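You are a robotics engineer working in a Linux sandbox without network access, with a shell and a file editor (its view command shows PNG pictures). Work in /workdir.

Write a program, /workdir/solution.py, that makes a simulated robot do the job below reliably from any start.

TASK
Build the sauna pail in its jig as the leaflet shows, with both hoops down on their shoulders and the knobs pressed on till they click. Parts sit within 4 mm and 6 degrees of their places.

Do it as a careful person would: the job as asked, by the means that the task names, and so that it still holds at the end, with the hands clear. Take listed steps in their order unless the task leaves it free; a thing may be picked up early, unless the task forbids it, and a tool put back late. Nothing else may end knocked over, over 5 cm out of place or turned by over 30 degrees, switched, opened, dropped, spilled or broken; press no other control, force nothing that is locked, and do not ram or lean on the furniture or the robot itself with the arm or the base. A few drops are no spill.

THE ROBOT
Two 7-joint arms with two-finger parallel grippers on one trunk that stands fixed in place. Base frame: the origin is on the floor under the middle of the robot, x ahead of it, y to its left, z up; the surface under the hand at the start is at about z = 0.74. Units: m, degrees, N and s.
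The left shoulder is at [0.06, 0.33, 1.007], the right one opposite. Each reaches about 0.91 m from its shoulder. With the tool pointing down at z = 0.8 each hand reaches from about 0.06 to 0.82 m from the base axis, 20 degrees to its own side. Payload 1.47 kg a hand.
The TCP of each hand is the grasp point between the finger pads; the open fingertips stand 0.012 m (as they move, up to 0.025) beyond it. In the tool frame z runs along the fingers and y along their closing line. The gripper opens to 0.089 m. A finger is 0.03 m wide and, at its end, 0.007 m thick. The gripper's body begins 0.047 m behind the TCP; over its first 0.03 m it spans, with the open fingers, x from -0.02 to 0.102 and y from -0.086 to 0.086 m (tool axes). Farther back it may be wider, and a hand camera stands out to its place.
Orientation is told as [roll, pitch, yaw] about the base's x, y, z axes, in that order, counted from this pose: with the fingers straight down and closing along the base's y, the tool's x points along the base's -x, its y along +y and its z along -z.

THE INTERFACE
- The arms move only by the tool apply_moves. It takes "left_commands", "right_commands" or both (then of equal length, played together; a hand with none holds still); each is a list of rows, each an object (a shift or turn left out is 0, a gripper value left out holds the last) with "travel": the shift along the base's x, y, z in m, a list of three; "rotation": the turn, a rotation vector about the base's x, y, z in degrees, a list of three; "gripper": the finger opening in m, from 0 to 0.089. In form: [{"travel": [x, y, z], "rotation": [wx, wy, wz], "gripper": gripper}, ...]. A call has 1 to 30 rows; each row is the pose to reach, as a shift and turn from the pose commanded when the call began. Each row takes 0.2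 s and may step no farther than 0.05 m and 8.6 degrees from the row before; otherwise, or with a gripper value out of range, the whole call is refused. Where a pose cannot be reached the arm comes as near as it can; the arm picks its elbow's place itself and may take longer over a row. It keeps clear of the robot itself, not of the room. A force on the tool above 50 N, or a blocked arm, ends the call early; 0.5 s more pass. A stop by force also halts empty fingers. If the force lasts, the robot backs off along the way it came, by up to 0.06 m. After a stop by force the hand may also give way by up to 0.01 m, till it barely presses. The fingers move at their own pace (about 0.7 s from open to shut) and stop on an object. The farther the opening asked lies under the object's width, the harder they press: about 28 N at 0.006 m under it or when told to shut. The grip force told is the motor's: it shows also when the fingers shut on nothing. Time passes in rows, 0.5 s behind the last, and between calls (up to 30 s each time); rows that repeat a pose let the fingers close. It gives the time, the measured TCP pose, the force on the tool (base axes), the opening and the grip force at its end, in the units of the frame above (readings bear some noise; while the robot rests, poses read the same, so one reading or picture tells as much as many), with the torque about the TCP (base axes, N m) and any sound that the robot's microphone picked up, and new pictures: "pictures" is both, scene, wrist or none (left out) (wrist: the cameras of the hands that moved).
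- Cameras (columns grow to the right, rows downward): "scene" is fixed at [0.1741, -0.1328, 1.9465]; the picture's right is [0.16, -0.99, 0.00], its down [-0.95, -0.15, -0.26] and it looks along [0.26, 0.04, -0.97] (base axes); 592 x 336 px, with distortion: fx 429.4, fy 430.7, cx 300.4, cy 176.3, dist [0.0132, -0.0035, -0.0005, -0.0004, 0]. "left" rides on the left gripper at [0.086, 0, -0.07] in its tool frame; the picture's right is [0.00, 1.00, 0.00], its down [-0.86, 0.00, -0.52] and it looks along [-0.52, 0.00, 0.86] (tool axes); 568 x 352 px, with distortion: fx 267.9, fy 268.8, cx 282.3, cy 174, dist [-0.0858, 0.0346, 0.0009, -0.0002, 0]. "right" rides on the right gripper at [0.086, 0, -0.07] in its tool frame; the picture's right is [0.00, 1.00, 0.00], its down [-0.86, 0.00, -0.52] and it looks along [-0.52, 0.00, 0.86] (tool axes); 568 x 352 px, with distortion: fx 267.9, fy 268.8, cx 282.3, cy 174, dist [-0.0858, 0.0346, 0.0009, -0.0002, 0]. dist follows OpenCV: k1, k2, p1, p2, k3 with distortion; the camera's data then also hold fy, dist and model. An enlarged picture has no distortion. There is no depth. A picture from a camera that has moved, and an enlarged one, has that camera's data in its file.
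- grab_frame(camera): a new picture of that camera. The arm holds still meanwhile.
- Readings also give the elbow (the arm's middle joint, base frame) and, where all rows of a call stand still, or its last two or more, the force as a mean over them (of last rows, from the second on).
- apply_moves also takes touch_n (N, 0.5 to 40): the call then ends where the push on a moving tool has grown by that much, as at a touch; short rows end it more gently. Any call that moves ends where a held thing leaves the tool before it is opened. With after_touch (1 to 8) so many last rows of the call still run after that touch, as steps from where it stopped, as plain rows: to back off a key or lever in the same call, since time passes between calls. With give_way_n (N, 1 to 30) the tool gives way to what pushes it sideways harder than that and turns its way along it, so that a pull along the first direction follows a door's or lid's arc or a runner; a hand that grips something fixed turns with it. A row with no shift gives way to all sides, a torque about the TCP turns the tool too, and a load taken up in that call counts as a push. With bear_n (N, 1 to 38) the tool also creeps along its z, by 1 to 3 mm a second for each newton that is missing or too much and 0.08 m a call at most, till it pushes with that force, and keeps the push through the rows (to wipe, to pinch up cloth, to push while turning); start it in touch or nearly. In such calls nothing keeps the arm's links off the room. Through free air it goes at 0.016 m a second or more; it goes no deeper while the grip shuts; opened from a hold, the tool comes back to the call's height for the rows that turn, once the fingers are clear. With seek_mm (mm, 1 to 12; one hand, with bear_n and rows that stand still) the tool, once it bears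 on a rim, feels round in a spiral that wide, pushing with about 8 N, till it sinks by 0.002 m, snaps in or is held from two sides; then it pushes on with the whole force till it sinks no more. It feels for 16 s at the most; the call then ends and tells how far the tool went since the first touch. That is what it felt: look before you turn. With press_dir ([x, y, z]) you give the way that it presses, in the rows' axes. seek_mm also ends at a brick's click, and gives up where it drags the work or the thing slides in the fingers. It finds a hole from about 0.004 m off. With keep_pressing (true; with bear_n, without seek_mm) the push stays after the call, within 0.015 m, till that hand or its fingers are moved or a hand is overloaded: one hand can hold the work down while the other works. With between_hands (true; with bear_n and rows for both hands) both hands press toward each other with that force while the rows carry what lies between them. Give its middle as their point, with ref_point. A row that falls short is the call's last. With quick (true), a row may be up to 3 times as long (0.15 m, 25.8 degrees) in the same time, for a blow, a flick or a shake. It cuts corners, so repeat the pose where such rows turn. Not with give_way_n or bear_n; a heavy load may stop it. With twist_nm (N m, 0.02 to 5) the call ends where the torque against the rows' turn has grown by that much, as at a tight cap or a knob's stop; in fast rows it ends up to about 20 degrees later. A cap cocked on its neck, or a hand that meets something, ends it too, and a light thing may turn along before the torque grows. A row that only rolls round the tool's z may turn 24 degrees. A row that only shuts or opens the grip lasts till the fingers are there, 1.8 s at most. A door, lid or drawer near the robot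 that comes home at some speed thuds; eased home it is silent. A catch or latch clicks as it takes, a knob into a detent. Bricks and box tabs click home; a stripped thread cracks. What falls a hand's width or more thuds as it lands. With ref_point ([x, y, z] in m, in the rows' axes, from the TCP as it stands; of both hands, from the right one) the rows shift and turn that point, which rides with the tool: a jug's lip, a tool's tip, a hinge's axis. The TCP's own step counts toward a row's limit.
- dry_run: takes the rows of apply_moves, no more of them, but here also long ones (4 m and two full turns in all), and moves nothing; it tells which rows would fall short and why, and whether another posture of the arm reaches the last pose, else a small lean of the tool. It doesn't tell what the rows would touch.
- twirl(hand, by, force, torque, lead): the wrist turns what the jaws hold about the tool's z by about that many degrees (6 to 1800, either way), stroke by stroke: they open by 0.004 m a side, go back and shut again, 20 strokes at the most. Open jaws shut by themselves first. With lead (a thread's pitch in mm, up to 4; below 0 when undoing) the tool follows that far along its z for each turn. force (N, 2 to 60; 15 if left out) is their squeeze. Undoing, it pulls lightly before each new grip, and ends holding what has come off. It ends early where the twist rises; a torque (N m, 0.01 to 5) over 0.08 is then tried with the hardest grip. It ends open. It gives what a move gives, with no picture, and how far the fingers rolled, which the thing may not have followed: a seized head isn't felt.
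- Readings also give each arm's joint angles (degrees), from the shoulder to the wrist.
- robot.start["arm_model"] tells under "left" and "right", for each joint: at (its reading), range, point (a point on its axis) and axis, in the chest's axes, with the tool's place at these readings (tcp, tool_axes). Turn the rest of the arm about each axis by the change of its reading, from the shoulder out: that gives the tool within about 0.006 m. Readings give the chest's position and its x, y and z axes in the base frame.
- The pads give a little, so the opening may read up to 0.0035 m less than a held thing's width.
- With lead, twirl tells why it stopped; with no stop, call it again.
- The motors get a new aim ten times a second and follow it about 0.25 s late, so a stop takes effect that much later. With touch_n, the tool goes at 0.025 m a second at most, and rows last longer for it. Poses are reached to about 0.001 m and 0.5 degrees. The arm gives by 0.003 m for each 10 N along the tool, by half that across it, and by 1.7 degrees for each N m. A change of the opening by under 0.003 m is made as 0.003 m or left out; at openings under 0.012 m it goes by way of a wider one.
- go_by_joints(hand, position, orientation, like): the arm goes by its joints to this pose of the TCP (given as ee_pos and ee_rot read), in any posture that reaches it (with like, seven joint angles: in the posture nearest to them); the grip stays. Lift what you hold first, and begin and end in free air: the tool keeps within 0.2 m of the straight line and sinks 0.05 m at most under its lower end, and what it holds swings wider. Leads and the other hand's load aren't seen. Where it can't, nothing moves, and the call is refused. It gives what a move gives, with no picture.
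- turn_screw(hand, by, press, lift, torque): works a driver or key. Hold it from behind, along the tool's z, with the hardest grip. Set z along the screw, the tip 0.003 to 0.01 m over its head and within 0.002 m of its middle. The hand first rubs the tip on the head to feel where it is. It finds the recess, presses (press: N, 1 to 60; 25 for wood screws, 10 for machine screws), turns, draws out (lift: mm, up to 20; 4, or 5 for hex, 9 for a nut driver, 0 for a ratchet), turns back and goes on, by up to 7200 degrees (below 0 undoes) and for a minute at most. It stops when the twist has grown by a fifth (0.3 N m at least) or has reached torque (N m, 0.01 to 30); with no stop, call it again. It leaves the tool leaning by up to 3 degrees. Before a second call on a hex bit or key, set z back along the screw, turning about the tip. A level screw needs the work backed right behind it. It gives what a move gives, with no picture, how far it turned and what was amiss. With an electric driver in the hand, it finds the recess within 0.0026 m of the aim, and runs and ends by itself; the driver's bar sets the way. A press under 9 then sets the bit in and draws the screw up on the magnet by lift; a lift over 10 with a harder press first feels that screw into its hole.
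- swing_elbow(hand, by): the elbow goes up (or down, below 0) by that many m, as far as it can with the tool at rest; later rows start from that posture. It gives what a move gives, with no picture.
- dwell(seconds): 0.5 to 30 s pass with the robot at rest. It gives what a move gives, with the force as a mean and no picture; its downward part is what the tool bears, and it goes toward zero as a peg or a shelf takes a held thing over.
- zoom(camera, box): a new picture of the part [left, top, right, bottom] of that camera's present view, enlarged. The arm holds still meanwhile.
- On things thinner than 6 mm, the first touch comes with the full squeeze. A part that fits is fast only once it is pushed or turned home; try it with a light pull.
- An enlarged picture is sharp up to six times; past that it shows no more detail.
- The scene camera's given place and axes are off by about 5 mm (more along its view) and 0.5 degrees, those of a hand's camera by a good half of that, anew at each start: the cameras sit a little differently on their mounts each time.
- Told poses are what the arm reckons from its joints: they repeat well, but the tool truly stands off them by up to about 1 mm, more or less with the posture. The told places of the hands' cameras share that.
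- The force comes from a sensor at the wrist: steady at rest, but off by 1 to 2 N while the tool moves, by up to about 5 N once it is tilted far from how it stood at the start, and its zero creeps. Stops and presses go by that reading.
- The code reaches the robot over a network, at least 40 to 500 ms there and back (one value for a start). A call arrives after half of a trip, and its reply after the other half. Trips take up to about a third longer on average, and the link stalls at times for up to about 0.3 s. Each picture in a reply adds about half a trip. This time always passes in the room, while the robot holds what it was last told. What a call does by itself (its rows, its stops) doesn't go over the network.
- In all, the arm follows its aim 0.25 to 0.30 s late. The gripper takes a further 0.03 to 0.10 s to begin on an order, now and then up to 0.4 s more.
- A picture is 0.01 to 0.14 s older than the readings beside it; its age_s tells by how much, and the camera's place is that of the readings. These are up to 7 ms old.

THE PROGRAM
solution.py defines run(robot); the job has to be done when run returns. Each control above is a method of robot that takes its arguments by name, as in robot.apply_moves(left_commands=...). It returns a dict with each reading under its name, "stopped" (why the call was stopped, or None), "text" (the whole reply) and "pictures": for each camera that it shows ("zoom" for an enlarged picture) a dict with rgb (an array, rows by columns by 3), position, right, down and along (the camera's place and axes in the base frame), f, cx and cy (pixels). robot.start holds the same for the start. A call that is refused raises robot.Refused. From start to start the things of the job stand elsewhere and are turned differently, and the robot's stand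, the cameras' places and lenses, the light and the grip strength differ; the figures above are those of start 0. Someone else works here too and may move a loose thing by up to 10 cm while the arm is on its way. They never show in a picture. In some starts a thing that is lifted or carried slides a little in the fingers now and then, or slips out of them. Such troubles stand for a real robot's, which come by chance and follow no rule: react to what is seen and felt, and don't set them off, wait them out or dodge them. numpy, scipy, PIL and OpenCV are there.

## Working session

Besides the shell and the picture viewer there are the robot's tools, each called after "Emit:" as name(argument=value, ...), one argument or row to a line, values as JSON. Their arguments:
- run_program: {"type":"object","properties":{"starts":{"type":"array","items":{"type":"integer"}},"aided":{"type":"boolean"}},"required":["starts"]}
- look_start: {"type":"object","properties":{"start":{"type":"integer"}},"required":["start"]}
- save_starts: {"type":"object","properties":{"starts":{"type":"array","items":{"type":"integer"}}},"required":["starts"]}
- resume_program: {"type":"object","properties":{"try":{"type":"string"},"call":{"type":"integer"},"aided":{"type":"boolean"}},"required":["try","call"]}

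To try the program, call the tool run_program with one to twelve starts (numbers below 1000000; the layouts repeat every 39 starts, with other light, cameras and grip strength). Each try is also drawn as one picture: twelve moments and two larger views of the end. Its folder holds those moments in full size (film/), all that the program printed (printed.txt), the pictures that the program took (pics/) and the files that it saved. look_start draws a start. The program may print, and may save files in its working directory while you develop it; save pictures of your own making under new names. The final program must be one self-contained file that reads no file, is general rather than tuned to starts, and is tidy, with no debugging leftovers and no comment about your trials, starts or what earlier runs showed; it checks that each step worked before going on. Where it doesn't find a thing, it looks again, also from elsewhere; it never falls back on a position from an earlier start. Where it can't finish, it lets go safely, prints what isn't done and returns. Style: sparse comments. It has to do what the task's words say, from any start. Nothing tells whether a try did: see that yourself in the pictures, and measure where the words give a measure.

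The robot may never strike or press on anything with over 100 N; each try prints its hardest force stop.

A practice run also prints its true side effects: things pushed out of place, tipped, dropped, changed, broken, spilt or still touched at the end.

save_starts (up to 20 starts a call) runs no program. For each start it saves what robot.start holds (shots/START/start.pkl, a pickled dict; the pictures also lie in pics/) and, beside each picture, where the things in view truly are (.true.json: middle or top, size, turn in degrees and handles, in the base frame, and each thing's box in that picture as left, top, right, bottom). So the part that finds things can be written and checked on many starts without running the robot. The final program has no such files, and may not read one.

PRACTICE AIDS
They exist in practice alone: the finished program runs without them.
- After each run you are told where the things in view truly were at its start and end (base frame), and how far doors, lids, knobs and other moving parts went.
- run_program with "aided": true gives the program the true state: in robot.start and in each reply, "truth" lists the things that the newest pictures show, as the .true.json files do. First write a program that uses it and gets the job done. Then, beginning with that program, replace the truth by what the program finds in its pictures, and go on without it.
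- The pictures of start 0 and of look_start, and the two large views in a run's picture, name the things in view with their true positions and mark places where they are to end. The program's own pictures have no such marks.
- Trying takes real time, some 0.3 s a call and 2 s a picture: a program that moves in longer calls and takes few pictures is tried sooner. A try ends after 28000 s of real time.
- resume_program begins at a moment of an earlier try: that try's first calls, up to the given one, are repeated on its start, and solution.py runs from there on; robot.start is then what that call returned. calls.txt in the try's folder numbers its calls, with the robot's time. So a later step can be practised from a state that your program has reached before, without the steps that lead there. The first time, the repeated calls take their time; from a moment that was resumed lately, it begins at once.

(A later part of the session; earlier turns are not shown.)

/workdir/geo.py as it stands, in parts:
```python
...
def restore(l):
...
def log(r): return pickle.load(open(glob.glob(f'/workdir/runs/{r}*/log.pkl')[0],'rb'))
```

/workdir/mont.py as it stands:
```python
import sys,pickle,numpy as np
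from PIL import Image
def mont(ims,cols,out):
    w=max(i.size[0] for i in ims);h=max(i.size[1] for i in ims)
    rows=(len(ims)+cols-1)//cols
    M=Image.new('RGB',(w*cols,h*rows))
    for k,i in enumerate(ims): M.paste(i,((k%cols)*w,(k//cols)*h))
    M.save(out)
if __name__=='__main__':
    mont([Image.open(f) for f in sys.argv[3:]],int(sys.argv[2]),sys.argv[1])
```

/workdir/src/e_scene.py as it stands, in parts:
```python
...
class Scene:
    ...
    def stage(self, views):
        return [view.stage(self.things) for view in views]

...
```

```bash
cd /workdir && cat src/h_look.py src/i_hand.py
```

```text
# ---------------------------------------------------------------- getting about and looking round

# Eye and target of the left camera, from the jig; the right one takes their mirror images.
SURVEY = (((-0.30, 0.10, 0.38), (-0.05, 0.12)), ((-0.26, 0.45, 0.38), (-0.03, 0.38)), ((-0.08, 0.66, 0.38), (0, 0.36)),
          ((0.18, 0.48, 0.40), (0, 0.33)), ((-0.03, 0.30, 0.44), (0, 0.30)), ((0.19, 0.14, 0.40), (0, 0.14)),
          ((0.02, 0.00, 0.40), (0.12, 0.15)), ((-0.14, -0.06, 0.38), (-0.06, 0.20)))
SIDE = {'left': 1, 'right': -1}


class Looker:
    """Moves the arms through the free air above the table and keeps the scene up to date."""

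    def __init__(self, robot):
        self.rig, self.scene = Rig(robot), Scene()
        self.parked, self.views = set(), []
        self.held = self.origin = None

    def rise(self, hand):
        """Takes the hand from wherever it is up to the free air."""
        rig = self.rig
        tool = rig.tool(hand)
        drop = tool[2, 3] - put(tool, self.outline(hand))[:, 2].min()
        if tool[2, 3] - drop < CEILING - 0.01:
            lane = next(Planner(rig.arm, self.scene).lanes(hand, [tool], rig.joints(hand), drop), None)
            rig.move(hand, *(lane[0][1:] if lane else [pose([*tool[:2, 3], CEILING + drop], tool[:3, :3])]))

    def outline(self, hand):
        """The corners of the gripper and of what it holds, in the tool's frame."""
        corners = gripper(self.rig.opening(hand)).corners
        return np.r_[corners, put(self.held.T, self.held.solid.corners)] if self.held else corners

    def travel(self, hand, T, q, detours=3):
        for other in HANDS:
            if other != hand and other not in self.parked:
                self.park(other)
        self.rise(hand)
        self.swing(hand, T, q, detours)

    def swing(self, hand, T, q, detours=3):
        """By the joints to a pose in the free air, by way of higher ones where the hand would dip."""
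        rig, arm = self.rig, self.rig.arm[hand]
        self.parked.discard(hand)
        postures = np.linspace(rig.joints(hand), q, 21)
        path = arm.forward(postures)[0]
        dips = CEILING - (path[:, 2, :3] @ self.outline(hand).T).min(1) - path[:, 2, 3]
        i = 3 + dips[3:-3].argmax()
        if dips[i] > 0.035 and detours:
            drop = path[i][2, 3] - CEILING + dips[i] + 0.02
            for corners, posture in Planner(rig.arm, self.scene).lanes(hand, [path[i]], postures[i], drop):
                self.swing(hand, corners[-1], posture, detours - 1)
                return self.swing(hand, T, q, detours - 1)
        stopped = rig.swing(hand, T, q)
        if stopped:
            raise Mishap(stopped)

    def park(self, hand):
        T = pose([0.25, 0.6 * SIDE[hand], 1.15], rz(-40 * SIDE[hand]) @ DOWN)
        self.rise(hand)
        self.swing(hand, T, self.rig.arm[hand].postures(T)[0][0])
        self.parked.add(hand)

    def look(self, hand, eye, target):
        """Brings the hand's camera near the eye point, aimed at the target; tells whether it got there."""
        arm = self.rig.arm[hand]
        inward = unit((arm.point[0] - eye) * [1, 1, 0])
        ways = itertools.product((0, 0.04, 0.08, 0.12, 0.16, -0.04, -0.08, -0.12), (0, 20, -20, 45, -45, 80, -80, 120, -120, 180))
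        tools = np.array([aimed(eye + pull * inward, target, roll)
                          for pull, roll in sorted(ways, key=lambda way: 1500 * abs(way[0]) + abs(way[1]))])
        for T, q, ok in zip(tools, *arm.postures(tools)):
            corners = put(T, gripper(0.089).corners)
            apart = np.linalg.norm((corners - arm.point[0])[:, :2], axis=1).min()
            if ok and arm.slack(q) > 10 and corners[:, 2].min() > CEILING - 0.009 and apart > 0.14:
                try:
                    self.travel(hand, T, q)
                except Mishap:
                    continue
                self.rig.rest()
                return True
        return False

    def find_jig(self):
        views = []
        for hand, eye, target in (('left', (0.33, 0, 1.25), (0.5, -0.07)), ('left', (0.5, 0.12, 1.22), (0.5, -0.07)),
                                  ('left', (0.4, 0.3, 1.25), (0.5, 0.25)), ('right', (0.4, -0.3, 1.25), (0.5, -0.3)),
                                  ('right', (0.55, -0.1, 1.2), (0.65, 0))):
            if self.look(hand, np.array(eye), (*target, TABLE)):
                views.append(self.rig.picture(hand))
            if len(views) > 1 and self.scene.find_jig(views):
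                return
        raise Mishap('the jig was not found')

    def survey(self, turned, more=False):
        """Pictures from all round, afresh or in addition to the last ones. The first also set the cameras right."""
        rig, scene = self.rig, self.scene
        first, centre = scene.outline is None, scene.jig[:3, 3]
        ring = centre + np.r_[circle(105, 0), circle(105, 32)] * MM
        self.views, close = self.views if more else [], []
        for hand in sorted(HANDS, key=lambda hand: hand in self.parked):
            mirror = np.array([1, SIDE[hand], 1])
            if rig.opening(hand) < 0.08:
                self.rise(hand)
                rig.grip(hand, 0.089)
            for k, (eye, target) in enumerate(SURVEY):
                target = np.array([*target, 0])
                if self.look(hand, centre + mirror * (target + rz(turned) @ (eye - target)), centre + mirror * target):
                    self.views.append(rig.picture(hand))
                    if first and k in (0, 5):
                        close.append(rig.picture(hand, ring))
            for angle in (-130, -40, 50, 140) if first else ():
                if self.look(hand, centre + mirror * (rz(angle) @ [0.13, 0, 0.365]), centre + 0.03 * UP):
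                    close.append(rig.picture(hand, ring))
        scene.loose, cameras = [], list(rig.cameras.values())
        del scene.fixtures[3:]
        if first:
            scene.fit_jig(close, (6, 4, 3), cameras, 0)
            scene.find_table(self.views)
        scene.find_racks(self.views)
        if first:
            scene.find_heading(close)
            scene.fit_jig(close + self.views, (3, 2, 1.5), cameras)
            for rack in scene.fixtures[3:]:
                refine([rack], scene.stage(self.views), (3, 3, 0, 0, 0, 2), (2, 1.5))
            scene.fit_jig(close + self.views, (1.5, 1), cameras)
        scene.find_leaflet(self.views)
        scene.measure_built(self.views, register=False)
        scene.find_parts(self.views)

    def glance(self, hand):
        """A wide picture; a mishap if it shows that things have moved."""
        self.rig.rest()
        view = self.rig.picture(hand)
        change = self.scene.changed(view)
        if change:
            raise Mishap(change)
        return view


# ---------------------------------------------------------------- handling parts

class Handler(Looker):
    """Picks parts up, measures how they sit in the fingers, and puts them down."""

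    def approach(self, visit):
        """Brings the open hand to just short of a visit's pose, with a look on the way and one there."""
        (_, back, top, gate), q = visit.empty
        self.travel(visit.hand, gate, q)
        views = [self.glance(visit.hand)]
        self.rig.go(visit.hand, top, back, grip=visit.grasp.opening + 0.02)
        return views + [self.glance(visit.hand)]

    def close_on(self, hand, tool, grasp):
        """Moves the fingers in round a part and shuts them."""
        rig = self.rig
        rig.arrive(hand, tool @ pose(-STAND_OFF * UP), grip=grasp.opening)
        rig.move(hand, tool, step=0.005, touch_n=5)
        if gap(rig.tool(hand), tool)[0] < 0.004:
            rig.arrive(hand, tool)
            rig.grip(hand, 0)
        print('  grip', rig.opening(hand), rig.force(hand), np.round(gap(rig.tool(hand), tool), 4))  # DEV
        if not grasp.holds(rig.opening(hand)):
            self.withdraw(hand, grasp.opening)
            raise Mishap('the fingers missed a part')

    def withdraw(self, hand, opening):
        self.rig.grip(hand, max(opening, 0.013))
        self.rig.move(hand, self.rig.tool(hand) @ pose(-STAND_OFF * UP), step=0.01)

    def pick(self, thing, visit):
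        """Takes the part as planned; tells False if a close look shows that the plan no longer fits."""
        rig, scene, hand = self.rig, self.scene, visit.hand
        views, planned = self.approach(visit), thing.T
        scene.recheck(thing, views)
        tool = thing.T @ inv(planned) @ visit.tool
        print('  pick', round(thing.quality, 2), round(thing.cover, 2), np.round(gap(tool, visit.tool), 4))  # DEV
        self.note('pick', views[-1].stage(scene.things))  # DEV
        distance, angle = gap(tool, visit.tool)
        if thing.quality < 0.15 or thing.cover < 0.2 or distance > 0.005 or angle > 8:
            rig.go(hand, *visit.empty[0][2:])
            if thing.quality < 0.2 or thing.cover < 0.2:
                raise Mishap(f'a {NAMES[thing.kind]} is not where it seemed to be')
            return False
        self.close_on(hand, shifted(tool, max(0, scene.table - lowest(tool, gripper(visit.grasp.width))) * UP), visit.grasp)
        scene.loose.remove(thing)
        self.held, self.origin = Thing(thing.kind, inv(visit.grasp.T)), visit
        rig.go(hand, shifted(tool, 0.03 * UP), step=0.006)
        rig.go(hand, *visit.loaded[0][2:])
        return True

    def tool_for(self, T):
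        """The tool pose that puts the held part at T."""
        return T @ inv(self.held.T)

    def part_pose(self, hand):
        return self.rig.tool(hand) @ self.held.T

    def carry(self, visit, height):
        """Brings the held part over its spot, at most this high above it, and tells how high that is."""
        corners, q = visit.loaded
        height = min(height, corners[2][2, 3] - visit.tool[2, 3])
        self.travel(visit.hand, corners[-1], q)
        self.rig.go(visit.hand, corners[2], self.tool_for(shifted(visit.spot, height * UP)))
        return height

    def inspect(self, hand, *points):
        """Measures how the part sits in the fingers, where it may have slid or turned; gives the view."""
        rig, held = self.rig, self.held
        rig.rest()
        view = rig.picture(hand, np.concatenate([put(self.part_pose(hand), held.solid.corners), *points]))
        pads = view.tool @ pose(0.016 * UP)
        down = pads[:3, :3] @ unit(-pads[2, :3] * [1, 0, 1])
        parts = [Thing(held.kind, shifted(pads @ pose(R=ry(swing)) @ inv(pads) @ view.tool @ held.T, slide * down))
                 for slide in (0, 0.005, 0.01) for swing in (0, 8, -8)]
        for part in parts:
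            view.stage(self.scene.things + [part])
            part.quality = refine([part], [view], (2, 0.5, 2, 1, 3, 1), (3, 2, 1, 0.6), pads, most=200)
        part = max(parts, key=lambda part: part.quality + 0.03 * (part is parts[0]))
        view.stage(self.scene.things + [part])
        d = inv(pads) @ part.T @ inv(view.tool @ held.T) @ pads  # DEV
        print('  held', round(part.quality, 2), parts.index(part), (d[:3, 3] / MM).round(1), rotvec(d[:3, :3]).round(1))  # DEV
        self.note('held', view)  # DEV
        if part.quality < 0.25:
            raise Mishap(f'the {NAMES[held.kind]} does not sit in the fingers as it should')
        held.T = inv(view.tool) @ part.T
        return view

    def sight(self, view, targets, goal):
        """The goal, moved by as much as the things round it seem shifted from here."""
        copies = [Thing(thing.kind, thing.T) for thing in targets]
        view.stage([thing for thing in view.staged if thing not in targets] + copies)
        quality = refine(copies, [view], (1.5, 1.5, 0, 0, 0, 0.1), (2, 1, 0.6), goal, most=max(60, 600 // len(copies)))
        print('  target', round(quality, 2), ((inv(goal) @ copies[0].T @ inv(targets[0].T) @ goal)[:3, 3] / MM).round(1))  # DEV
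        self.note('target', view)  # DEV
        return copies[0].T @ inv(targets[0].T) @ goal if quality > 0.15 else goal

    def lower(self, hand, T, touch=4, step=0.0015):
        """Moves the held part to T, or till it touches; tells how far above T it ends."""
        stopped = self.rig.move(hand, self.tool_for(T), step=step, touch_n=touch)
        if not self.origin.grasp.holds(self.rig.opening(hand)):
            raise Mishap(f'the {NAMES[self.held.kind]} slipped out')
        print('  lower', bool(stopped), ((inv(T) @ self.part_pose(hand))[:3, 3] / MM).round(1))  # DEV
        return self.part_pose(hand)[2, 3] - T[2, 3]

    def release(self, visit, T):
        thing, self.held = Thing(self.held.kind, T), None
        self.withdraw(visit.hand, visit.grasp.width + 0.008)
        return thing

    def insert(self, visit, targets, rim, aside=(0, 0)):
        """Stands the held stave in a groove or slot whose edges are `rim` above its floor.

        It comes down clear of its neighbours, by `aside`, and moves in between them just over the rim.
        """
        rig, hand = self.rig, visit.hand
        height = self.carry(visit, 0.145 if np.any(aside) else rim + 0.03)
        for attempt, x in enumerate(np.array([0, 0.7, -0.7, 0, 1.4, -1.4, 0]) * MM):
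            if attempt % 3 == 0:
                rig.go(hand, shifted(rig.tool(hand), (visit.spot[2, 3] + height - self.part_pose(hand)[2, 3]) * UP), step=0.01)
                goal = self.sight(self.inspect(hand, put(visit.spot, circle(45, 20) * MM)), targets, visit.spot)
                wide = np.multiply(aside, 1 + attempt / 3)
                rig.arrive(hand, self.tool_for(goal @ pose([*wide, height])))
                clear = self.lower(hand, goal @ pose([*wide, rim + 0.004]), step=0.005) < 0.003
            if clear:
                rig.arrive(hand, self.tool_for(goal @ pose([x, 0, rim + 0.003])), step=0.002)
                above = self.lower(hand, goal @ pose([x, 0, -0.004])) - 0.004
                if 0.0015 < above < rim - 0.006:
                    above = self.lower(hand, goal @ pose([x, 0, -0.006]), touch=12) - 0.006
                if above < 0.005:
                    return self.release(visit, visit.spot)
        raise Mishap('a stave would not go in')

    def set_down(self, visit):
        """Lays the held part on whatever is at the spot."""
        self.carry(visit, 0.03)
        self.lower(visit.hand, shifted(visit.spot, -0.006 * UP), touch=3, step=0.002)
        return self.release(visit, visit.spot)

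    def put_aside(self, visit):
        """Leaves the held part at a stop on its way: in a rack, or on the table."""
        racks = [thing for thing in self.scene.fixtures if thing.kind == 'rack'
                 and thing.solid.distance(put(inv(thing.T), visit.spot[None, :3, 3]))[0] < 0.003]
        if racks and self.held.kind in STAVES and tilt(visit.spot) < 3:
            thing = self.insert(visit, racks, 0.0166)
        else:
            thing = self.set_down(visit)
        thing.quality = 0.4
        self.scene.loose.append(thing)
        self.rig.go(visit.hand, *visit.empty[0][2:])

    def let_go(self):
        """After a mishap: puts back what is still held, and takes the hands up."""
        rig = self.rig
        if self.held and self.origin.grasp.holds(rig.opening(self.origin.hand)):
            hand = self.origin.hand
            try:
                self.set_down(self.origin)
            except Mishap:
                if self.origin.grasp.holds(rig.opening(hand)):
                    drop = lowest(self.part_pose(hand), self.held.solid) - self.scene.table + 0.005
                    rig.move(hand, shifted(rig.tool(hand), -drop * UP), step=0.005, touch_n=3)
                    self.release(self.origin, None)
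        self.held = None
        for hand in HANDS:
            self.rise(hand)

    def move_on(self, things, goals, shun=None):
        """Picks up one of these parts. Gives the visit at a goal, or None if it had to go to a stop first."""
        self.mark()  # DEV
        choice = Planner(self.rig.arm, self.scene, shun).choose(things, goals)
        if not choice:
            return False
        stops, thing, pick, place = choice
        print(thing.kind, 'stops', stops, pick.hand, thing.middle.round(3), 'tilt', round(tilt(thing.T)), 'tool', round(180 - tilt(pick.tool)), round(180 - tilt(place.tool)), 'w', pick.grasp.width, round(pick.cost, 1), round(place.cost, 1), 'to', place.spot[:3, 3].round(3))  # DEV
        if self.pick(thing, pick):
            if not stops:
                return place
            self.put_aside(place)

    def make_room(self, things):
        """Moves the nearest neighbour of one of these parts well away from it; tells whether there was one."""
        pairs = [(cKDTree(thing.skin()).query(other.skin()[::5])[0].min(), i, j)
                 for i, thing in enumerate(things) for j, other in enumerate(self.scene.loose) if other is not thing]
        return any(self.move_on([self.scene.loose[j]], [], things[i]) is None
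                   for distance, i, j in sorted(pairs)[:6] if distance < ELBOW_ROOM)

    def fetch(self, kind, goals):
        """Gets a part of this kind into a hand that can fit it, and gives that hand's visit at a goal."""
        scene = self.scene
        for _ in range(16):
            things = [thing for thing in scene.loose if thing.kind == kind]
            across = [thing for thing in scene.loose if scene.on_jig(thing)]
            if not things:
                raise Mishap(f'no {NAMES[kind]} is in sight')
            if len(across) > 1 or across and across[0] not in things:
                things, place = across, self.move_on(across, [])
            else:
                things = across or things
                place = self.move_on(things, goals)
            if place:
                return place
            if place is False and not self.make_room(things):
                break
        raise Mishap(f'no way was found to bring a {NAMES[kind]} to the jig')
```

```bash
cd /workdir && cat src/j_job.py dev.py x1.py mk.sh; tail -22 src/c_tints.py
```

```text
# ---------------------------------------------------------------- building the pail

SLOTS = (0, 7, 13, 8, 12, 9, 11, 10, 1, 6, 2, 5, 3, 4)
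HOLE = (APOTHEM + PEG_X) * MM
PEG_HEIGHT = (TALL_HEIGHT - NECK_TOP) * MM
SEARCH = np.r_[[[0, 0, 0]], circle(1.5, 0, 6), circle(3, 0, 10)] * MM


class Builder(Handler):

    def slot(self, k):
        return self.scene.jig @ pose(R=rz(90 + k * PITCH)) @ pose(np.array([APOTHEM, 0, GROOVE_FLOOR]) * MM)

    def places(self):
        """Each part's kind and pose in the finished pail, in the leaflet's order."""
        def over(height, x=0.0):
            return self.scene.jig @ pose(R=rz(90)) @ pose([x, 0, (GROOVE_FLOOR + height) * MM])
        return [('short' if k % 7 else 'tall', self.slot(k)) for k in SLOTS] + \
               [(kind, over(SHOULDER[kind])) for kind in HOOPS] + [('bar', over(NECK_TOP))] + \
               [('knob', over(NECK_TOP + BAR_HEIGHT, x)) for x in (HOLE, -HOLE)]

    def built_at(self, kind, T):
        return next((t for t in self.scene.built if t.kind == kind and gap(t.T, T)[0] < 0.015), None)

    def staves(self):
        return [thing for thing in self.scene.built if thing.kind in STAVES]

    def confirm(self, thing, visit):
        """Counts a part that was just let go as built, and checks that it stands where it should."""
        scene = self.scene
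        scene.built.append(thing)
        self.rig.rest()
        view = self.rig.picture(visit.hand)
        seen = Thing(thing.kind, thing.T)
        view.stage(scene.things[:scene.things.index(thing)] + scene.loose + [seen])
        quality = refine([seen], [view], (1, 1, 1, 1.5, 2, 1), (3, 2, 1), thing.T)
        print('  placed', round(quality, 2), ((inv(thing.T) @ seen.T)[:3, 3] / MM).round(1), rotvec((inv(thing.T) @ seen.T)[:3, :3]).round(1))  # DEV
        self.note('placed', view)  # DEV
        self.rig.go(visit.hand, *visit.empty[0][2:])
        if quality < 0.25 or not fits(seen, thing.T):
            raise Mishap(f'a {NAMES[thing.kind]} does not seem to be in its place')

    def examine(self):
        """Looks at the pail from three sides and measures each part in it."""
        rig, scene = self.rig, self.scene
        self.mark('examine')  # DEV
        centre, views = scene.jig[:3, 3], []
        hand = min(HANDS, key=lambda hand: hand in self.parked)
        self.rise(hand)
        rig.grip(hand, 0.089)
        for angle in (180, 60, -60, 120, -120):
            if len(views) < 3 and self.look(hand, centre + rz(angle * SIDE[hand]) @ [0.2, 0, 0.39], centre + 0.11 * UP):
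                views.append(rig.picture(hand, centre + np.r_[circle(101, 25), circle(75, 190)] * MM))
        if len(views) < 2:
            raise Mishap('the pail could not be looked at')
        count = len(scene.built)
        scene.measure_built(views)
        for view in views:  # DEV
            self.note('examine', view)  # DEV
        print('examined', [(t.kind[0], round(t.quality, 2), round(t.cover, 2), (put(inv(T) @ t.T, t.solid.middle * [1, 1, 2]) / MM - t.solid.middle * [1, 1, 2] / MM).round(1).tolist()) for k, T in self.places() for t in [self.built_at(k, T)] if t])  # DEV
        if len(scene.built) < count:
            raise Mishap('a part of the pail is not in its place')

    def visit_to(self, thing, spot, grasps, cost=lambda visit: 0):
        """The best visit of an empty hand to a part of the pail."""
        planner = Planner(self.rig.arm, self.scene)
        visits = [visit for hand in HANDS for found in planner.visits(hand, thing, spot, grasps).values() for visit in found]
        for visit in sorted(visits, key=lambda v: v.cost + v.grasp.cost + cost(v) + 0.5 * (v.hand in self.parked)):
            planner.passable(visit, thing)
            if visit.empty:
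                return visit
        raise Mishap(f'a {NAMES[thing.kind]} in the pail is out of reach')

    def fit_stave(self, kind, place):
        neighbours = [side for side in (1, -1) for thing in self.staves()
                      if 0.02 < side * put(inv(place), thing.T[:3, 3])[1] < 0.04 and gap(place, thing.T)[0] < 0.04]
        visit = self.fetch(kind, [place])
        aside = (0.008, -0.0015 * sum(neighbours)) if neighbours else (0, 0)
        self.confirm(self.insert(visit, self.scene.fixtures[:2], 0.0216, aside), visit)

    def straighten(self):
        """Stands up the staves that lean out so far that a hoop would catch on them."""
        for _ in range(3):
            leaning = [(self.built_at(kind, T), T) for kind, T in self.places()[:14]]
            leaning = [(stave, T) for stave, T in leaning
                       if put(inv(T) @ stave.T, [0, 0, min(2 * stave.solid.middle[2], NECK_TOP * MM)])[0] > 0.0016]
            for stave, T in leaning:
                print('straighten', stave.kind)  # DEV
                visit = self.visit_to(stave, T, [grasp for grasp in GRASPS[stave.kind] if grasp.final])
                self.approach(visit)
                self.close_on(visit.hand, T @ pose(R=ry(-0.3)) @ visit.grasp.T, visit.grasp)
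                self.withdraw(visit.hand, visit.grasp.opening)
                self.rig.go(visit.hand, *visit.empty[0][2:])
                stave.T = T
            if not leaning:
                return
            self.examine()

    def fit_hoop(self, kind, place):
        """The fingers don't fit between hoop and staves, so the hoop is let go at their top and slides down."""
        rig, scene = self.rig, self.scene
        hoop = next((t for t in scene.loose if t.kind == kind and scene.encircles(t)), None)
        if hoop:
            scene.loose.remove(hoop)
        else:
            self.examine()
            self.straighten()
            visit = self.fetch(kind, [scene.jig @ pose([0, 0, 0.131])])
            hand, height = visit.hand, self.carry(visit, 0.095)
            for y in np.array([0, 0, 2, -2, 3.5, -3.5]) * MM:
                goal = self.sight(self.inspect(hand), self.staves(), visit.spot)
                rig.arrive(hand, self.tool_for(shifted(goal, [0, y, height])))
                self.lower(hand, shifted(goal, [0, y, 0]), step=0.004)
                self.inspect(hand)
                if tilt(self.part_pose(hand)) < 3 and self.part_pose(hand)[2, 3] < goal[2, 3] + 0.003:
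                    break
                rig.go(hand, shifted(rig.tool(hand), (goal[2, 3] + height - self.part_pose(hand)[2, 3]) * UP), step=0.01)
            else:
                raise Mishap(f'the {NAMES[kind]} would not go over the staves')
            rig.arrive(hand, self.tool_for(goal))
            self.mark('drop')  # DEV
            hoop = self.release(visit, place)
            rig.go(hand, *visit.empty[0][2:])
        scene.built.append(hoop)
        for attempt in range(5):
            self.examine()
            if fits(hoop, place):
                return
            self.press_hoop(hoop, place, (0, 0, 100, -100, 0)[attempt])
        raise Mishap(f'the {NAMES[kind]} would not go down')

    def press_hoop(self, hoop, place, off):
        """Pushes a hoop down with the shut fingers, this many degrees round from its highest point."""
        rig = self.rig
        toward = heading(-hoop.T[:, 2]) + off
        visit = self.visit_to(hoop, hoop.T, PRESSES[hoop.kind], lambda v: abs(wrap(heading(v.spot[:, 0]) - toward)) / 8)
        print('press', hoop.kind, round(toward), round(heading(visit.spot[:, 0])))  # DEV
        self.approach(visit)
        rig.grip(visit.hand, 0)
        rig.go(visit.hand, visit.tool @ pose(-0.01 * UP), step=0.01)
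        seated = pose(place[:3, 3], rz(heading(visit.spot[:, 0]))) @ visit.grasp.T
        rig.move(visit.hand, visit.tool, shifted(seated, -0.005 * UP), step=0.002, touch_n=15)
        print('  pressed to', (rig.tool(visit.hand)[:3, 3] - seated[:3, 3]).round(4) / MM)  # DEV
        rig.go(visit.hand, *visit.empty[0][1:])
        hoop.T = place

    def find_pegs(self, visit, height):
        """The tops of both pegs, seen past the held bar from either side of it; the one under the camera first."""
        rig, hand, views = self.rig, visit.hand, []
        talls = sorted((t for t in self.staves() if t.kind == 'tall'), key=lambda t: -t.middle @ rig.tool(hand)[:3, 0])
        for y in (0.058, -0.058):
            rig.move(hand, self.tool_for(visit.spot @ pose([0, y, height])))
            views.append(self.inspect(hand, put(visit.spot, box(-80, 80, -14, 14, -25, 25)).reshape(-1, 3) * MM))
        pegs = []
        for tall in talls:
            necks = [Thing('neck', tall.T @ pose(R=rx(a) @ ry(b))) for a, b in ((0, 0), (1, 0), (-1, 0), (0, 1), (0, -1))]
            for neck in necks:
                for view in views:
                    view.stage([t for t in self.scene.things if t is not tall] + [neck, Thing('bar', view.tool @ self.held.T)])
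                neck.quality = refine([neck], views, (0, 0, 0.5, 1.5, 1.5, 1), (2.5, 1.5, 1, 0.6), tall.T, most=200)
            neck = max(necks, key=lambda neck: neck.quality)
            pegs.append(put(neck.T, np.array([PEG_X, 0, TALL_HEIGHT]) * MM))
            print('  peg', round(neck.quality, 2), (put(inv(visit.spot), pegs[-1]) / MM).round(1))  # DEV
        return pegs

    def fit_bar(self, kind, place):
        """One hole goes on its peg first, and draws that peg along while the other hole is brought over the other."""
        rig = self.rig
        visit = self.fetch(kind, [place])
        hand, height = visit.hand, self.carry(visit, 0.045)
        first, second = self.find_pegs(visit, height)
        way = np.sign((first - second) @ visit.spot[:3, 0])

        def across(a, b):
            x = unit(a - b) * way
            y = unit(np.cross(UP, x))
            return pose(a - way * HOLE * x, np.array([x, y, np.cross(x, y)]).T)

        rig.go(hand, self.tool_for(across(first + 0.015 * UP, second + 0.015 * UP)))
        self.inspect(hand)
        for offset in SEARCH:
            rig.arrive(hand, self.tool_for(across(first + offset + 0.003 * UP, second + 0.012 * UP)), step=0.004)
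            if self.lower(hand, across(first + offset - 0.005 * UP, second + 0.004 * UP), touch=2.5, step=0.001) < 0.002:
                break
        else:
            raise Mishap('the handle bar would not go on the first peg')
        for offset in SEARCH:
            drawn = second + offset + 2 * HOLE * unit(first - second - offset)
            rig.arrive(hand, self.tool_for(across(drawn - 0.006 * UP, second + offset + 0.003 * UP)), step=0.002)
            if self.lower(hand, across(drawn - 0.012 * UP, second + offset - 0.005 * UP), touch=3, step=0.001) < 0.002:
                break
        else:
            raise Mishap('the handle bar would not go on the second peg')
        self.lower(hand, shifted(visit.spot, -0.004 * UP), touch=8)
        self.confirm(self.release(visit, visit.spot), visit)

    def fit_knob(self, kind, place):
        rig = self.rig
        visit = self.fetch(kind, [place])
        hand, height = visit.hand, self.carry(visit, 0.035)
        holders = [t for t in self.scene.built if t.kind == 'bar' or t.kind == 'tall' and gap(t.T, place)[0] < 0.2]
        for attempt, offset in enumerate(SEARCH):
            if attempt % 7 == 0:
                rig.go(hand, self.tool_for(shifted(visit.spot, height * UP)), step=0.005)
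                goal = self.sight(self.inspect(hand, put(place, circle(30, -10) * MM)), holders, visit.spot)
            rig.arrive(hand, self.tool_for(shifted(goal, offset + 0.014 * UP)), step=0.005)
            if self.lower(hand, shifted(goal, offset - 0.002 * UP), touch=3, step=0.001) < 0.008:
                break
        else:
            raise Mishap('a knob would not go on its peg')
        for force in (12, 18, 25, 32, 39):
            if not rig.clicked():
                rig.move(hand, shifted(rig.tool(hand), -0.018 * UP), step=0.001, touch_n=force)
                print('  press', force, rig.now.get('heard'), ((inv(goal) @ self.part_pose(hand))[:3, 3] / MM).round(1), rig.force(hand))  # DEV
        if not rig.clicked():
            raise Mishap('a knob did not click')
        rig.move(hand, self.tool_for(pose([*goal[:2, 3], self.part_pose(hand)[2, 3] + MM], goal[:3, :3])), step=0.001)
        self.confirm(self.release(visit, visit.spot), visit)

    def take_stock(self, attempt):
        scene = self.scene
        self.mark('stock')  # DEV
        if not scene.fixtures:
            self.park('left')
            self.find_jig()
        self.survey((0, 20, -20)[attempt % 3])
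        if scene.missing():
            print('missing', scene.missing())  # DEV
            self.survey((-25, -20, 0)[attempt % 3], more=True)
        for kind, place in self.places():
            for thing in [t for t in scene.loose if t.kind == kind and kind != 'knob' and fits(t, place)]:
                scene.loose.remove(thing)
                scene.built.append(thing)
        print('stock', len(scene.built), 'built; missing', scene.missing(), [(t.kind, t.middle.round(3).tolist(), round(tilt(t.T)), round(t.quality, 2), round(t.cover, 2)) for t in scene.loose if tilt(t.T) > 1])  # DEV

    def undone(self):
        """The places that have no part yet, or one that is off."""
        if not self.scene.fixtures:
            return [(kind, None) for kind in self.scene.missing()]
        return [(kind, T) for kind, T in self.places() if not self.built_at(kind, T) or not fits(self.built_at(kind, T), T, 4)]

    def build(self):
        steps = {'short': self.fit_stave, 'tall': self.fit_stave, 'wide': self.fit_hoop, 'narrow': self.fit_hoop,
                 'bar': self.fit_bar, 'knob': self.fit_knob}
        best, stuck = 0, 0
        for attempt in range(25):
            try:
                self.let_go()
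                self.take_stock(attempt)
                for kind, place in self.places():
                    if not self.built_at(kind, place):
                        steps[kind](kind, place)
                self.examine()
                if len(self.scene.built) == len(self.places()):
                    return
            except Mishap as mishap:
                print(f'Looking again: {mishap}.')
            best, stuck = max(best, len(self.scene.built)), 0 if len(self.scene.built) > best else stuck + 1
            if stuck > 4:
                return

    def finish(self):
        self.let_go()
        for hand in HANDS:
            with contextlib.suppress(Mishap):
                self.park(hand)
        undone = [NAMES[kind] for kind, _ in self.undone()]
        print('Not in place: ' + ', '.join(undone) + '.' if undone else 'The pail is built.')


def run(robot):
    builder = Builder(robot)
    try:
        builder.build()
    finally:
        builder.finish()


import pickle,traceback,time
np.set_printoptions(suppress=True,legacy='1.25')
def _draw(view,k=1.5):
    im=cv2.resize(view.rgb,None,fx=k,fy=k,interpolation=cv2.INTER_CUBIC)
    for t in view.staged:
        i,o=visible_edges(t,view,500)
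        if len(i)==0: continue
        uv=(view.project(put(t.T,t.solid.edge[i]))+0.5)*k-0.5
        for p,q in zip(uv,o): cv2.circle(im,(int(p[0]*16),int(p[1]*16)),13,(0,255,0) if q else (0,120,255),-1,cv2.LINE_AA,4)
    return im
_N=[0];_LOG=[];_CALLS=[0]
def _note(self,tag,view):
    _N[0]+=1;cv2.imwrite(f'n{_N[0]:03d}_{tag}.jpg',_draw(view)[...,::-1])
Looker.note=_note
def _state(b):
    S=b.scene;f=lambda ts:[(t.kind,t.T,t.quality,t.cover) for t in ts]
    return dict(fixtures=f(S.fixtures),built=f(S.built),loose=f(S.loose),outline=S.outline,parked=set(b.parked),held=b.held and f([b.held]),
                cams={h:dict(c.__dict__,mounts=list(c.mounts[:40]),swatches=list(c.swatches)) for h,c in b.rig.cameras.items()})
class _Spy:
    def __init__(s,r): s.r=r;s.start=r.start;s.Refused=r.Refused;s.n=0;s.texts=[]
    def __getattr__(s,k):
        def f(**a):
            s.n+=1;o=getattr(s.r,k)(**a);s.texts.append((s.n,k,{x:y for x,y in a.items()},o['text']));return o
        return f
RESUME=None
def _restore(b,st):
    def f(ts):
        out=[]
        for k,T,q,c in ts: t=Thing(k,T);t.quality,t.cover=q,c;out.append(t)
        return out
    S=b.scene;S.fixtures,S.built,S.loose,S.outline=f(st['fixtures']),f(st['built']),f(st['loose']),st['outline']
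    b.parked=set(st['parked']);b.held=f(st['held'])[0] if st['held'] else None
    for h,c in b.rig.cameras.items(): c.__dict__.update(st['cams'][h])
    b.__dict__.update(st.get('extra',{}))
def run(robot):
    spy=_Spy(robot)
    if RESUME:
        D=pickle.load(open(f'/workdir/runs/{RESUME[0]}/marks.pkl','rb'));spy.start={**D['start'],**robot.start};spy.n=RESUME[1]
    b=Builder(spy);rig=b.rig;ov=rig.view;marks={}
    if RESUME: _restore(b,D['marks'][RESUME[1]])
    def view(name,picture):
        _LOG.append(dict(cam=name,pic=picture,n=spy.n,st={k:v for k,v in rig.now.items() if k not in('pictures','truth','text')},tag='',state=_state(b) if b.scene.outline is not None else None))
        return ov(name,picture)
    def mark(what=''):
        marks[spy.n]=_state(b);print(f'@{spy.n}',what,end=' ')
    rig.view=view;b.mark=mark
    try: MAIN(b)
    except Exception:
        print(traceback.format_exc()[-500:]);print(spy.texts[-1][3][:500])
    print('clock',rig.now['clock'],'cpu',round(time.process_time()))
    pickle.dump(_LOG,open('log.pkl','wb'));pickle.dump(dict(start={k:v for k,v in spy.start.items() if k!='pictures'},marks=marks,texts=spy.texts),open('marks.pkl','wb'))
def MAIN(b):
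    try: b.build()
    finally: b.finish()

RESUME=('013_start3',553)
def MAIN(b):
    for t,(k,T) in zip(b.scene.built,b.places()): t.T=T
    b.take_stock=lambda a: None if a==0 else Builder.take_stock(b,a)
    try: b.build()
    finally: b.finish()
cd /workdir; cat src/*.py dev.py $1 > solution.py; python -c "import solution"
    cells = TINT_LOW + np.indices(TINT_BINS).reshape(3, -1).T * TINT_STEP
    odds = np.zeros((6, len(cells)))
    for colour, share, mean, spread_, (a, b, c) in TINTS:
        C = np.array([[1, a, b], [a, 1, c], [b, c, 1]])
        z = (cells - mean) / spread_
        far = (z @ np.linalg.inv(C) * z).sum(1)
        odds[colour] += share / np.prod(spread_) / np.sqrt(np.linalg.det(C)) * (1 + far / 6) ** -4.5
    return (255 * odds / odds.sum(0)).astype(np.uint8)


def tints(rgb):
    logs = np.log(np.asarray(rgb, np.float32) + 8)
    return np.stack([logs[..., 0] - logs[..., 1], logs[..., 2] - logs[..., 1], logs[..., 1]], -1)


def colour_odds(rgb, felt):
    """For each class of colour, how likely (0 to 255) each pixel belongs to it."""
    cell = np.rint((tints(rgb) - felt - TINT_LOW) / TINT_STEP).astype(np.int32)
    odds = tint_table().take(np.ravel_multi_index(np.moveaxis(cell, -1, 0), TINT_BINS, mode='clip'), 1)
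    glare = (rgb[..., 0] > 248) & (rgb[..., 1] > 235)
    odds[PALE, glare], odds[PAPER, glare] = 220, np.minimum(odds[PAPER, glare], 150)
    return odds
```

```bash
cd /workdir && cat geo.py ed.py t5.py both.sh; ls runs; cut -c1-700 runs/020_start3/printed.txt | tail -40
```

```text
import glob,pickle,json,time,sys,os
for f in sorted(glob.glob('/workdir/src/*.py')): exec(compile(open(f).read(),f,'exec'))
from PIL import Image
from mont import mont
def draw(view,things,k=2,box=None):
    im=cv2.resize(view.rgb,None,fx=k,fy=k,interpolation=cv2.INTER_CUBIC)
    if view.label is None: view.stage(things)
    for t in things:
        i,o=visible_edges(t,view,1500)
        if len(i)==0: continue
        uv=(view.project(put(t.T,t.solid.edge[i]))+0.5)*k-0.5
        for p,q in zip(uv,o): cv2.circle(im,(int(p[0]*16),int(p[1]*16)),int(5*k+3),(0,255,0) if q else (0,120,255),-1,cv2.LINE_AA,4)
    return Image.fromarray(im)
def tool(l,h): return pose(l['st'][h+'_ee_pos'],Rotation.from_euler('xyz',l['st'][h+'_ee_rot'],degrees=True).as_matrix()@DOWN)
def load(f,tags=None):
    L=[l for l in pickle.load(open(f,'rb')) if l['cam']!='scene' and (tags is None or l['tag'] in tags)]
    C={h:Camera(h) for h in HANDS}
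    V=[]
    for l in L:
        v=View(l['pic'],C[l['cam']],tool(l,l['cam']),l['st'][l['cam']+'_grip_width']);v.tag=l['tag'];V.append(v)
    return L,V,C
def truth(s):
    T={}
    for c in ('scene','left','right'):
        for t in json.load(open(f'/workdir/shots/{s%39}/pics/000_{c}.true.json'))['things']: T[(t['name'],tuple(t['centre']))]=t
    return list(T.values())
KIND={'short pale stave':'short','tall brown stave':'tall','wide copper hoop':'wide','narrow copper hoop':'narrow','pail handle bar':'bar','handle knob':'knob'}
def tthing(t):
    k=KIND[t['name']];S=SOLIDS[k]
    return Thing(k,pose([*t['centre'][:2],0.74],rz(t['yaw']))@pose([-S.middle[0],0,0]))
def restore(l):
    st=l['state'];S=Scene();C={h:Camera(h) for h in HANDS}
    def f(ts):
        out=[]
        for k,T,q,c in ts: t=Thing(k,T);t.quality,t.cover=q,c;out.append(t)
        return out
    S.fixtures,S.built,S.loose,S.outline=f(st['fixtures']),f(st['built']),f(st['loose']),st['outline']
    for h,c in C.items(): c.__dict__.update(st['cams'][h]);c.mounts=list(c.mounts);c.swatches=list(c.swatches)
    v=View(l['pic'],C[l['cam']],tool(l,l['cam']),l['st'][l['cam']+'_grip_width'])
    return S,v,(f(st['held'])[0] if st['held'] else None)
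def log(r): return pickle.load(open(glob.glob(f'/workdir/runs/{r}*/log.pkl')[0],'rb'))
def sub(f,a,b,n=1):
    f='/workdir/src/'+f if not f.startswith('/') else f
    s=open(f).read();assert s.count(a)>=1,(f,a);open(f,'w').write(s.replace(a,b) if n==0 else s.replace(a,b,n))
exec(open('geo.py').read())
def detect(f,s,show=None,quiet=True):
    L,V,C=load(f,('over','survey','jig'));S=Scene();t0=time.time()
    ov=[v for v in V if v.tag=='over'];sv=[v for v in V if v.tag=='survey'];cv=[v for v in V if v.tag!='over']
    assert S.find_jig(ov)
    cams=list(C.values());jv=[v for v in V if v.tag=='jig']
    S.fit_jig(jv,(6,4,3),cams,0);S.find_table(sv);S.find_racks(sv);S.find_heading(jv)
    S.fit_jig(cv,(3,2,1.5),cams)
    for r in S.fixtures[3:]: refine([r],S.stage(sv),(3,3,0,0,0,2),(2,1.5))
    S.fit_jig(cv,(1.5,1),cams);t1=time.time()
    S.find_leaflet(sv);t2=time.time()
    print('yaw',round(heading(S.jig[:,0]),2),[(((inv(S.jig)@r.T)[:2,3]/MM).round(1).tolist(),round(float(heading(r.T[:,0])),1)) for r in S.fixtures[3:-1]])
    if quiet:
        import io,contextlib
        with contextlib.redirect_stdout(io.StringIO()) as o: S.find_parts(sv)
        for l in o.getvalue().splitlines():
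            if 'surplus' in l: print('  ',l)
    else: S.find_parts(sv)
    t3=time.time()
    S.fit_jig(cv,(1.5,1),list(C.values()))
    lf=inv(S.jig)@S.fixtures[-1].T
    print(s,'t',np.diff([t0,t1,t2,t3]).round(1),'jig',(S.jig[:3,3]/MM).round(1),'leaf',(lf[:2,3]/MM).round(),round(heading(lf[:,0])),'edge',round(float(S.inset(S.jig[:3,3])),3),'missing',S.missing())
    errs=[]
    for t in truth(s):
        k=KIND[t['name']];c=[x for x in S.loose if x.kind==k]
        if not c: continue
        x=min(c,key=lambda x:np.linalg.norm(x.middle-t['centre']));d=np.linalg.norm(x.middle-t['centre'])/MM
        dy=wrap(heading(x.T[:,0])-t['yaw']) if k in STAVES and t['tilt']==0 else 0
        if d>3 or abs(dy)>3 or abs(tilt(x.T)-t['tilt'])>2.5: print('   BAD',k,t['centre'],t['yaw'],t['tilt'],'d',round(d,1),'dyaw',round(dy),'tilt',round(tilt(x.T),1))
        errs.append((d,abs(dy)))
    print('   median err',np.median(errs,0).round(2),[ (x.kind,round(tilt(x.T))) for x in S.loose if tilt(x.T)>0.5],'min q',np.sort([x.quality for x in S.loose])[:3].round(2),'cover',np.sort([x.cover for x in S.loose])[:3].round(2))
    if show: mont([draw(v,S.things,1.5) for v in S.stage([sv[i] for i in show])],2,'v/a.png')
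    return S,V,C
if __name__=='__main__':
    for s in map(int,sys.argv[1:]): detect(glob.glob(f'runs/009_start{s}/log.pkl')[0],s,(0,4,5,8,12,13) if len(sys.argv)==2 else None,len(sys.argv)>2)
(OMP_NUM_THREADS=1 python t5.py 12 32 16 5 1 > /tmp/o1 2>&1 &  OMP_NUM_THREADS=1 python t5.py 13 27 4 25 33 > /tmp/o2 2>&1; wait; cat /tmp/o1 /tmp/o2)
002_start1
004_start3
005_start3
006_start3
007_start3
008_start1
008_start16
008_start27
008_start5
009_start1
009_start12
009_start13
009_start16
009_start25
009_start27
009_start32
009_start33
009_start4
009_start5
010_start3
011_start3
011_start6
012_start3
013_start3
014_start3
015_start3
016_start3
017_start3
018_start3
019_start3
020_start3
  pick 0.81 2.7 [0.0011 0.8578]
  grip 0.0216 [-0.23  0.67  0.63] [0.0003 0.4473]
  held 0.53 0 [-0.4 -0.  -0.1] [0.1 0.  0. ]
  target 0.68 [-0.8 -0.4 -0. ]
  lower True [-0.5 -0.1 11.7]
  lower True [-0.2  0.   3.4]
  press 12 None [-1.3 -2.2  1.3] [-0.9  1.   2.1]
  press 18 snap [-2.6 -3.8 -2. ] [-1.4  1.2  2. ]
  placed 0.41 [-0.6 -0.3 -0.7] [ 0.4 -0.5 -0. ]
@741  knob stops 0 right [ 0.239 -0.399  0.749] tilt 0 tool 25 25 w 0.022 0.2 0.2 to [ 0.43  -0.05   0.939]
  pick 0.71 2.32 [0.0011 3.869 ]
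  grip 0.0219 [ 2.42 -1.51 -0.73] [0.0008 0.0602]
  held 0.36 0 [-0.6  0.2 -0.4] [-0.2 -0.1  0. ]
  target 0.57 [ 0.2  0.2 -0. ]
  lower True [-0.  -0.2  3.1]
  press 12 snap [ 0.7  1.2 -0.2] [ 1.6 -0.8  0.8]
  placed 0.35 [ 0.4  0.2 -0.2] [ 0.2 -0.   0. ]
@771 examine dropping short 0.3912195082458017 -0.9521063764604281
examined [('t', 0.43, 2.6, [-0.1, -0.3, -0.3]), ('t', 0.49, 2.64, [0.2, 0.6, -1.4]), ('s', 0.37, 2.4, [0.6, -1.0, -1.9]), ('s', 0.33, 2.45, [0.7, -0.3, -2.3]), ('s', 0.19, 1.98, [0.3, -1.4, -0.7]), ('s', 0.28, 2.26, [0.6, -0.6, -1.9]), ('s', 0.27, 1.9, [0.5, -1.5, -1.2]), ('s', 0.33, 2.03, [0.6, 0.7, -1.3]), ('s', 0.41, -0.47, [0.5, 0.8, -0.7]), ('s', 0.32, -0.08, [0.2, -0.5, -0.6]), ('s', 0.37, 0.01, [0.5, 0.3, -1.6]), ('s', 0.28, 1.81, [0.1, -1.0, -1.7]), ('s', 0.31, 1.78, [0.9, -1.2, -1.7]), ('w', 0.49, 2.15, [-0.2, 0.4, 1.1]), ('n', 0.47, 2.14, [0.1, 0.0, -0.0]), ('b', 0.55, 2.72, [0.1, -0.5, -1.2]), ('k', 0.32, 0.44, [0.2, -0.3, -0.6]), ('k', 0.27, 0.44, [0.0, -0.6, -0.9])]
Looking again: a part of the pail is not in its place.
@781 stock dropping short 0.21205364436911603 -0.5467405299138567
missing ['short', 'short']
stock 17 built; missing ['short', 'short'] []
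Looking again: no short stave is in sight.
@880 stock dropping short 0.16728408094455186 -1.3770307009472638
missing ['short', 'short', 'short']
stock 16 built; missing ['short', 'short', 'short'] []
Looking again: no short stave is in sight.
@978 stock missing ['short', 'short', 'short']
stock 16 built; missing ['short', 'short', 'short'] []
Looking again: no short stave is in sight.
@1076 stock missing ['short', 'short', 'short']
stock 16 built; missing ['short', 'short', 'short'] []
Looking again: no short stave is in sight.
@1174 stock missing ['short', 'short', 'short']
dropping short 0.2360105024387548 -0.5329168571360651
stock 15 built; missing ['short', 'short', 'short', 'short'] []
Looking again: no short stave is in sight.
Not in place: short stave, short stave, short stave, short stave.
clock 2153.1 cpu 137
```

```bash
cd /workdir && cat > t10.py <<'E'
exec(open('geo.py').read())
L=log('020')
print([(i,l['n'],l['cam'],'dist' in l['pic'], bool(l['state']['held'])) for i,l in enumerate(L[:40])])
ims=[]
for i in (3,4,5,6):
    S,v,h=restore(L[i]); v.stage(S.things)
    ims.append(Image.fromarray(cv2.resize(v.rgb,None,fx=1.6,fy=1.6,interpolation=cv2.INTER_CUBIC)))
mont(ims,2,'v/a.png')
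E
python t10.py; head -30 runs/020_start3/printed.txt | cut -c1-300
```

```text
[(0, 557, 'left', False, False), (1, 560, 'left', False, False), (2, 563, 'left', False, False), (3, 566, 'left', True, False), (4, 569, 'left', True, False), (5, 580, 'left', True, True), (6, 585, 'left', True, True), (7, 594, 'left', False, False), (8, 597, 'left', False, False), (9, 600, 'left', False, False), (10, 604, 'left', False, False), (11, 607, 'left', False, False), (12, 610, 'left', False, False), (13, 613, 'left', True, False), (14, 616, 'left', True, False), (15, 629, 'left', False, False), (16, 632, 'left', False, False), (17, 635, 'left', False, False), (18, 638, 'left', True, False), (19, 641, 'left', True, False), (20, 653, 'left', True, True), (21, 657, 'left', True, True), (22, 665, 'left', False, False), (23, 668, 'left', False, False), (24, 671, 'left', False, False), (25, 674, 'left', True, False), (26, 677, 'left', True, False), (27, 690, 'left', True, True), (28, 693, 'left', True, True), (29, 696, 'left', False, True), (30, 707, 'left', True, False), (31, 711, 'left', True, False), (32, 714, 'left', True, False), (33, 727, 'left', False, True), (34, 740, 'left', True, False), (35, 745, 'right', True, False), (36, 748, 'right', True, False), (37, 761, 'right', False, True), (38, 770, 'right', True, False), (39, 775, 'right', False, False)]
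@553 examine examined [('t', 0.52, 2.94, [1.0, -1.1, -0.8]), ('t', 0.55, 2.98, [0.2, 0.6, -0.9]), ('s', 0.36, 2.58, [0.3, -0.3, -1.2]), ('s', 0.42, 2.6, [0.3, -0.2, -1.4]), ('s', 0.23, 2.39, [0.0, -0.5, -0.7]), ('s', 0.36, 2.55, [0.2, -0.6, -0.9]), ('s', 0.36, 2.55, [0.2, -0.2, -0.9]), ('s', 0.47, 2
@563  wide stops 0 left [0.507 0.438 0.748] tilt 0 tool 0 0 w 0.0036000000000000003 0.0 0.0 to [0.43  0.02  0.871]
  pick 0.2 2.1 [0.0027 2.906 ]
  grip 0.0041 [0.26 0.49 0.28] [0.0006 0.2012]
  held 0.56 0 [ 0.4 -0.7  0.9] [-1.3 -0.   0.1]
  target 0.32 [-0.7  0.6 -0. ]
  lower False [-0.6  1.  -0.2]
  held 0.58 0 [ 0.2 -0.2  0. ] [-0.3 -0.4 -0.1]
@587 drop @590 examine examined [('t', 0.54, 2.88, [0.8, -0.9, -0.9]), ('t', 0.54, 2.89, [0.2, 0.5, -1.0]), ('s', 0.35, 2.48, [0.5, -0.0, -1.7]), ('s', 0.42, 2.42, [0.5, -0.2, -1.9]), ('s', 0.21, 2.25, [0.0, -0.6, -0.9]), ('s', 0.37, 2.36, [0.3, -0.5, -1.3]), ('s', 0.35, 2.45, [0.1, -0.5, -1.2]), ('
@600 examine examined [('t', 0.55, 2.88, [0.7, -0.9, -0.8]), ('t', 0.55, 2.89, [0.1, 0.5, -1.0]), ('s', 0.37, 2.43, [0.6, 0.0, -1.9]), ('s', 0.41, 2.41, [0.5, -0.2, -2.2]), ('s', 0.21, 2.24, [0.0, -0.6, -0.8]), ('s', 0.37, 2.35, [0.4, -0.5, -1.5]), ('s', 0.33, 2.44, [0.1, -0.3, -1.3]), ('s', 0.44, 2
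straighten short
  grip 0.0111 [ 0.23  0.65 -0.1 ] [0.0008 0.2444]
@625 examine examined [('t', 0.54, 2.87, [0.8, -0.9, -0.8]), ('t', 0.54, 2.89, [0.1, 0.5, -1.0]), ('s', 0.37, 2.47, [0.6, 0.1, -1.9]), ('s', 0.42, 2.4, [0.5, -0.2, -2.2]), ('s', 0.22, 2.23, [-0.0, -0.5, -0.8]), ('s', 0.37, 2.34, [0.3, -0.5, -1.3]), ('s', 0.34, 2.42, [0.2, -0.2, -1.3]), ('s', 0.46, 2
@635  narrow stops 0 left [ 0.419 -0.346  0.748] tilt 0 tool 0 0 w 0.0036000000000000003 0.0 0.0 to [0.43  0.02  0.871]
  pick 0.48 2.95 [0.0009 0.196 ]
  grip 0.0041 [0.02 0.61 0.  ] [0.0002 0.5966]
  held 0.5 0 [ 0.1 -0.7  0.3] [-1.1  0.2  0. ]
  target 0.33 [-0.6  0.3 -0. ]
  lower False [-0.3 -0.1 -0.4]
  held 0.55 0 [ 0.  -0.3  0.3] [-0.  -0.2 -0. ]
@658 drop @661 examine examined [('t', 0.54, 2.77, [0.8, -1.0, -0.9]), ('t', 0.55, 2.8, [0.3, 0.6, -1.1]), ('s', 0.37, 2.41, [0.7, 0.0, -2.1]), ('s', 0.4, 2.45, [0.7, -0.2, -2.2]), ('s', 0.19, 2.22, [-0.2, -0.7, -0.8]), ('s', 0.36, 2.34, [0.7, -0.4, -1.8]), ('s', 0.3, 2.46, [0.4, -0.4, -1.5]), ('s',
@671  bar stops 0 left [0.297 0.389 0.747] tilt 0 tool 12 12 w 0.022 1.1 0.0 to [0.43  0.02  0.925]
  pick 0.74 3.03 [0.001  0.0238]
  grip 0.0219 [-0.07  0.7   0.26] [0.0007 0.2749]
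  held 0.71 0 [-0.4 -0.1  0.7] [ 0.2 -0.2 -0.1]
  held 0.72 0 [ 0.  -0.   0.2] [ 0. -0.  0.]
  peg 0.53 [-69.5  -0.2  23.1]
  peg 0.57 [70.1 -1.  23.1]
  held 0.78 0 [ 0.   0.1 -0.2] [-0.1  0.1  0. ]
  lower False [ 0.3 -0.9  0.5]
```

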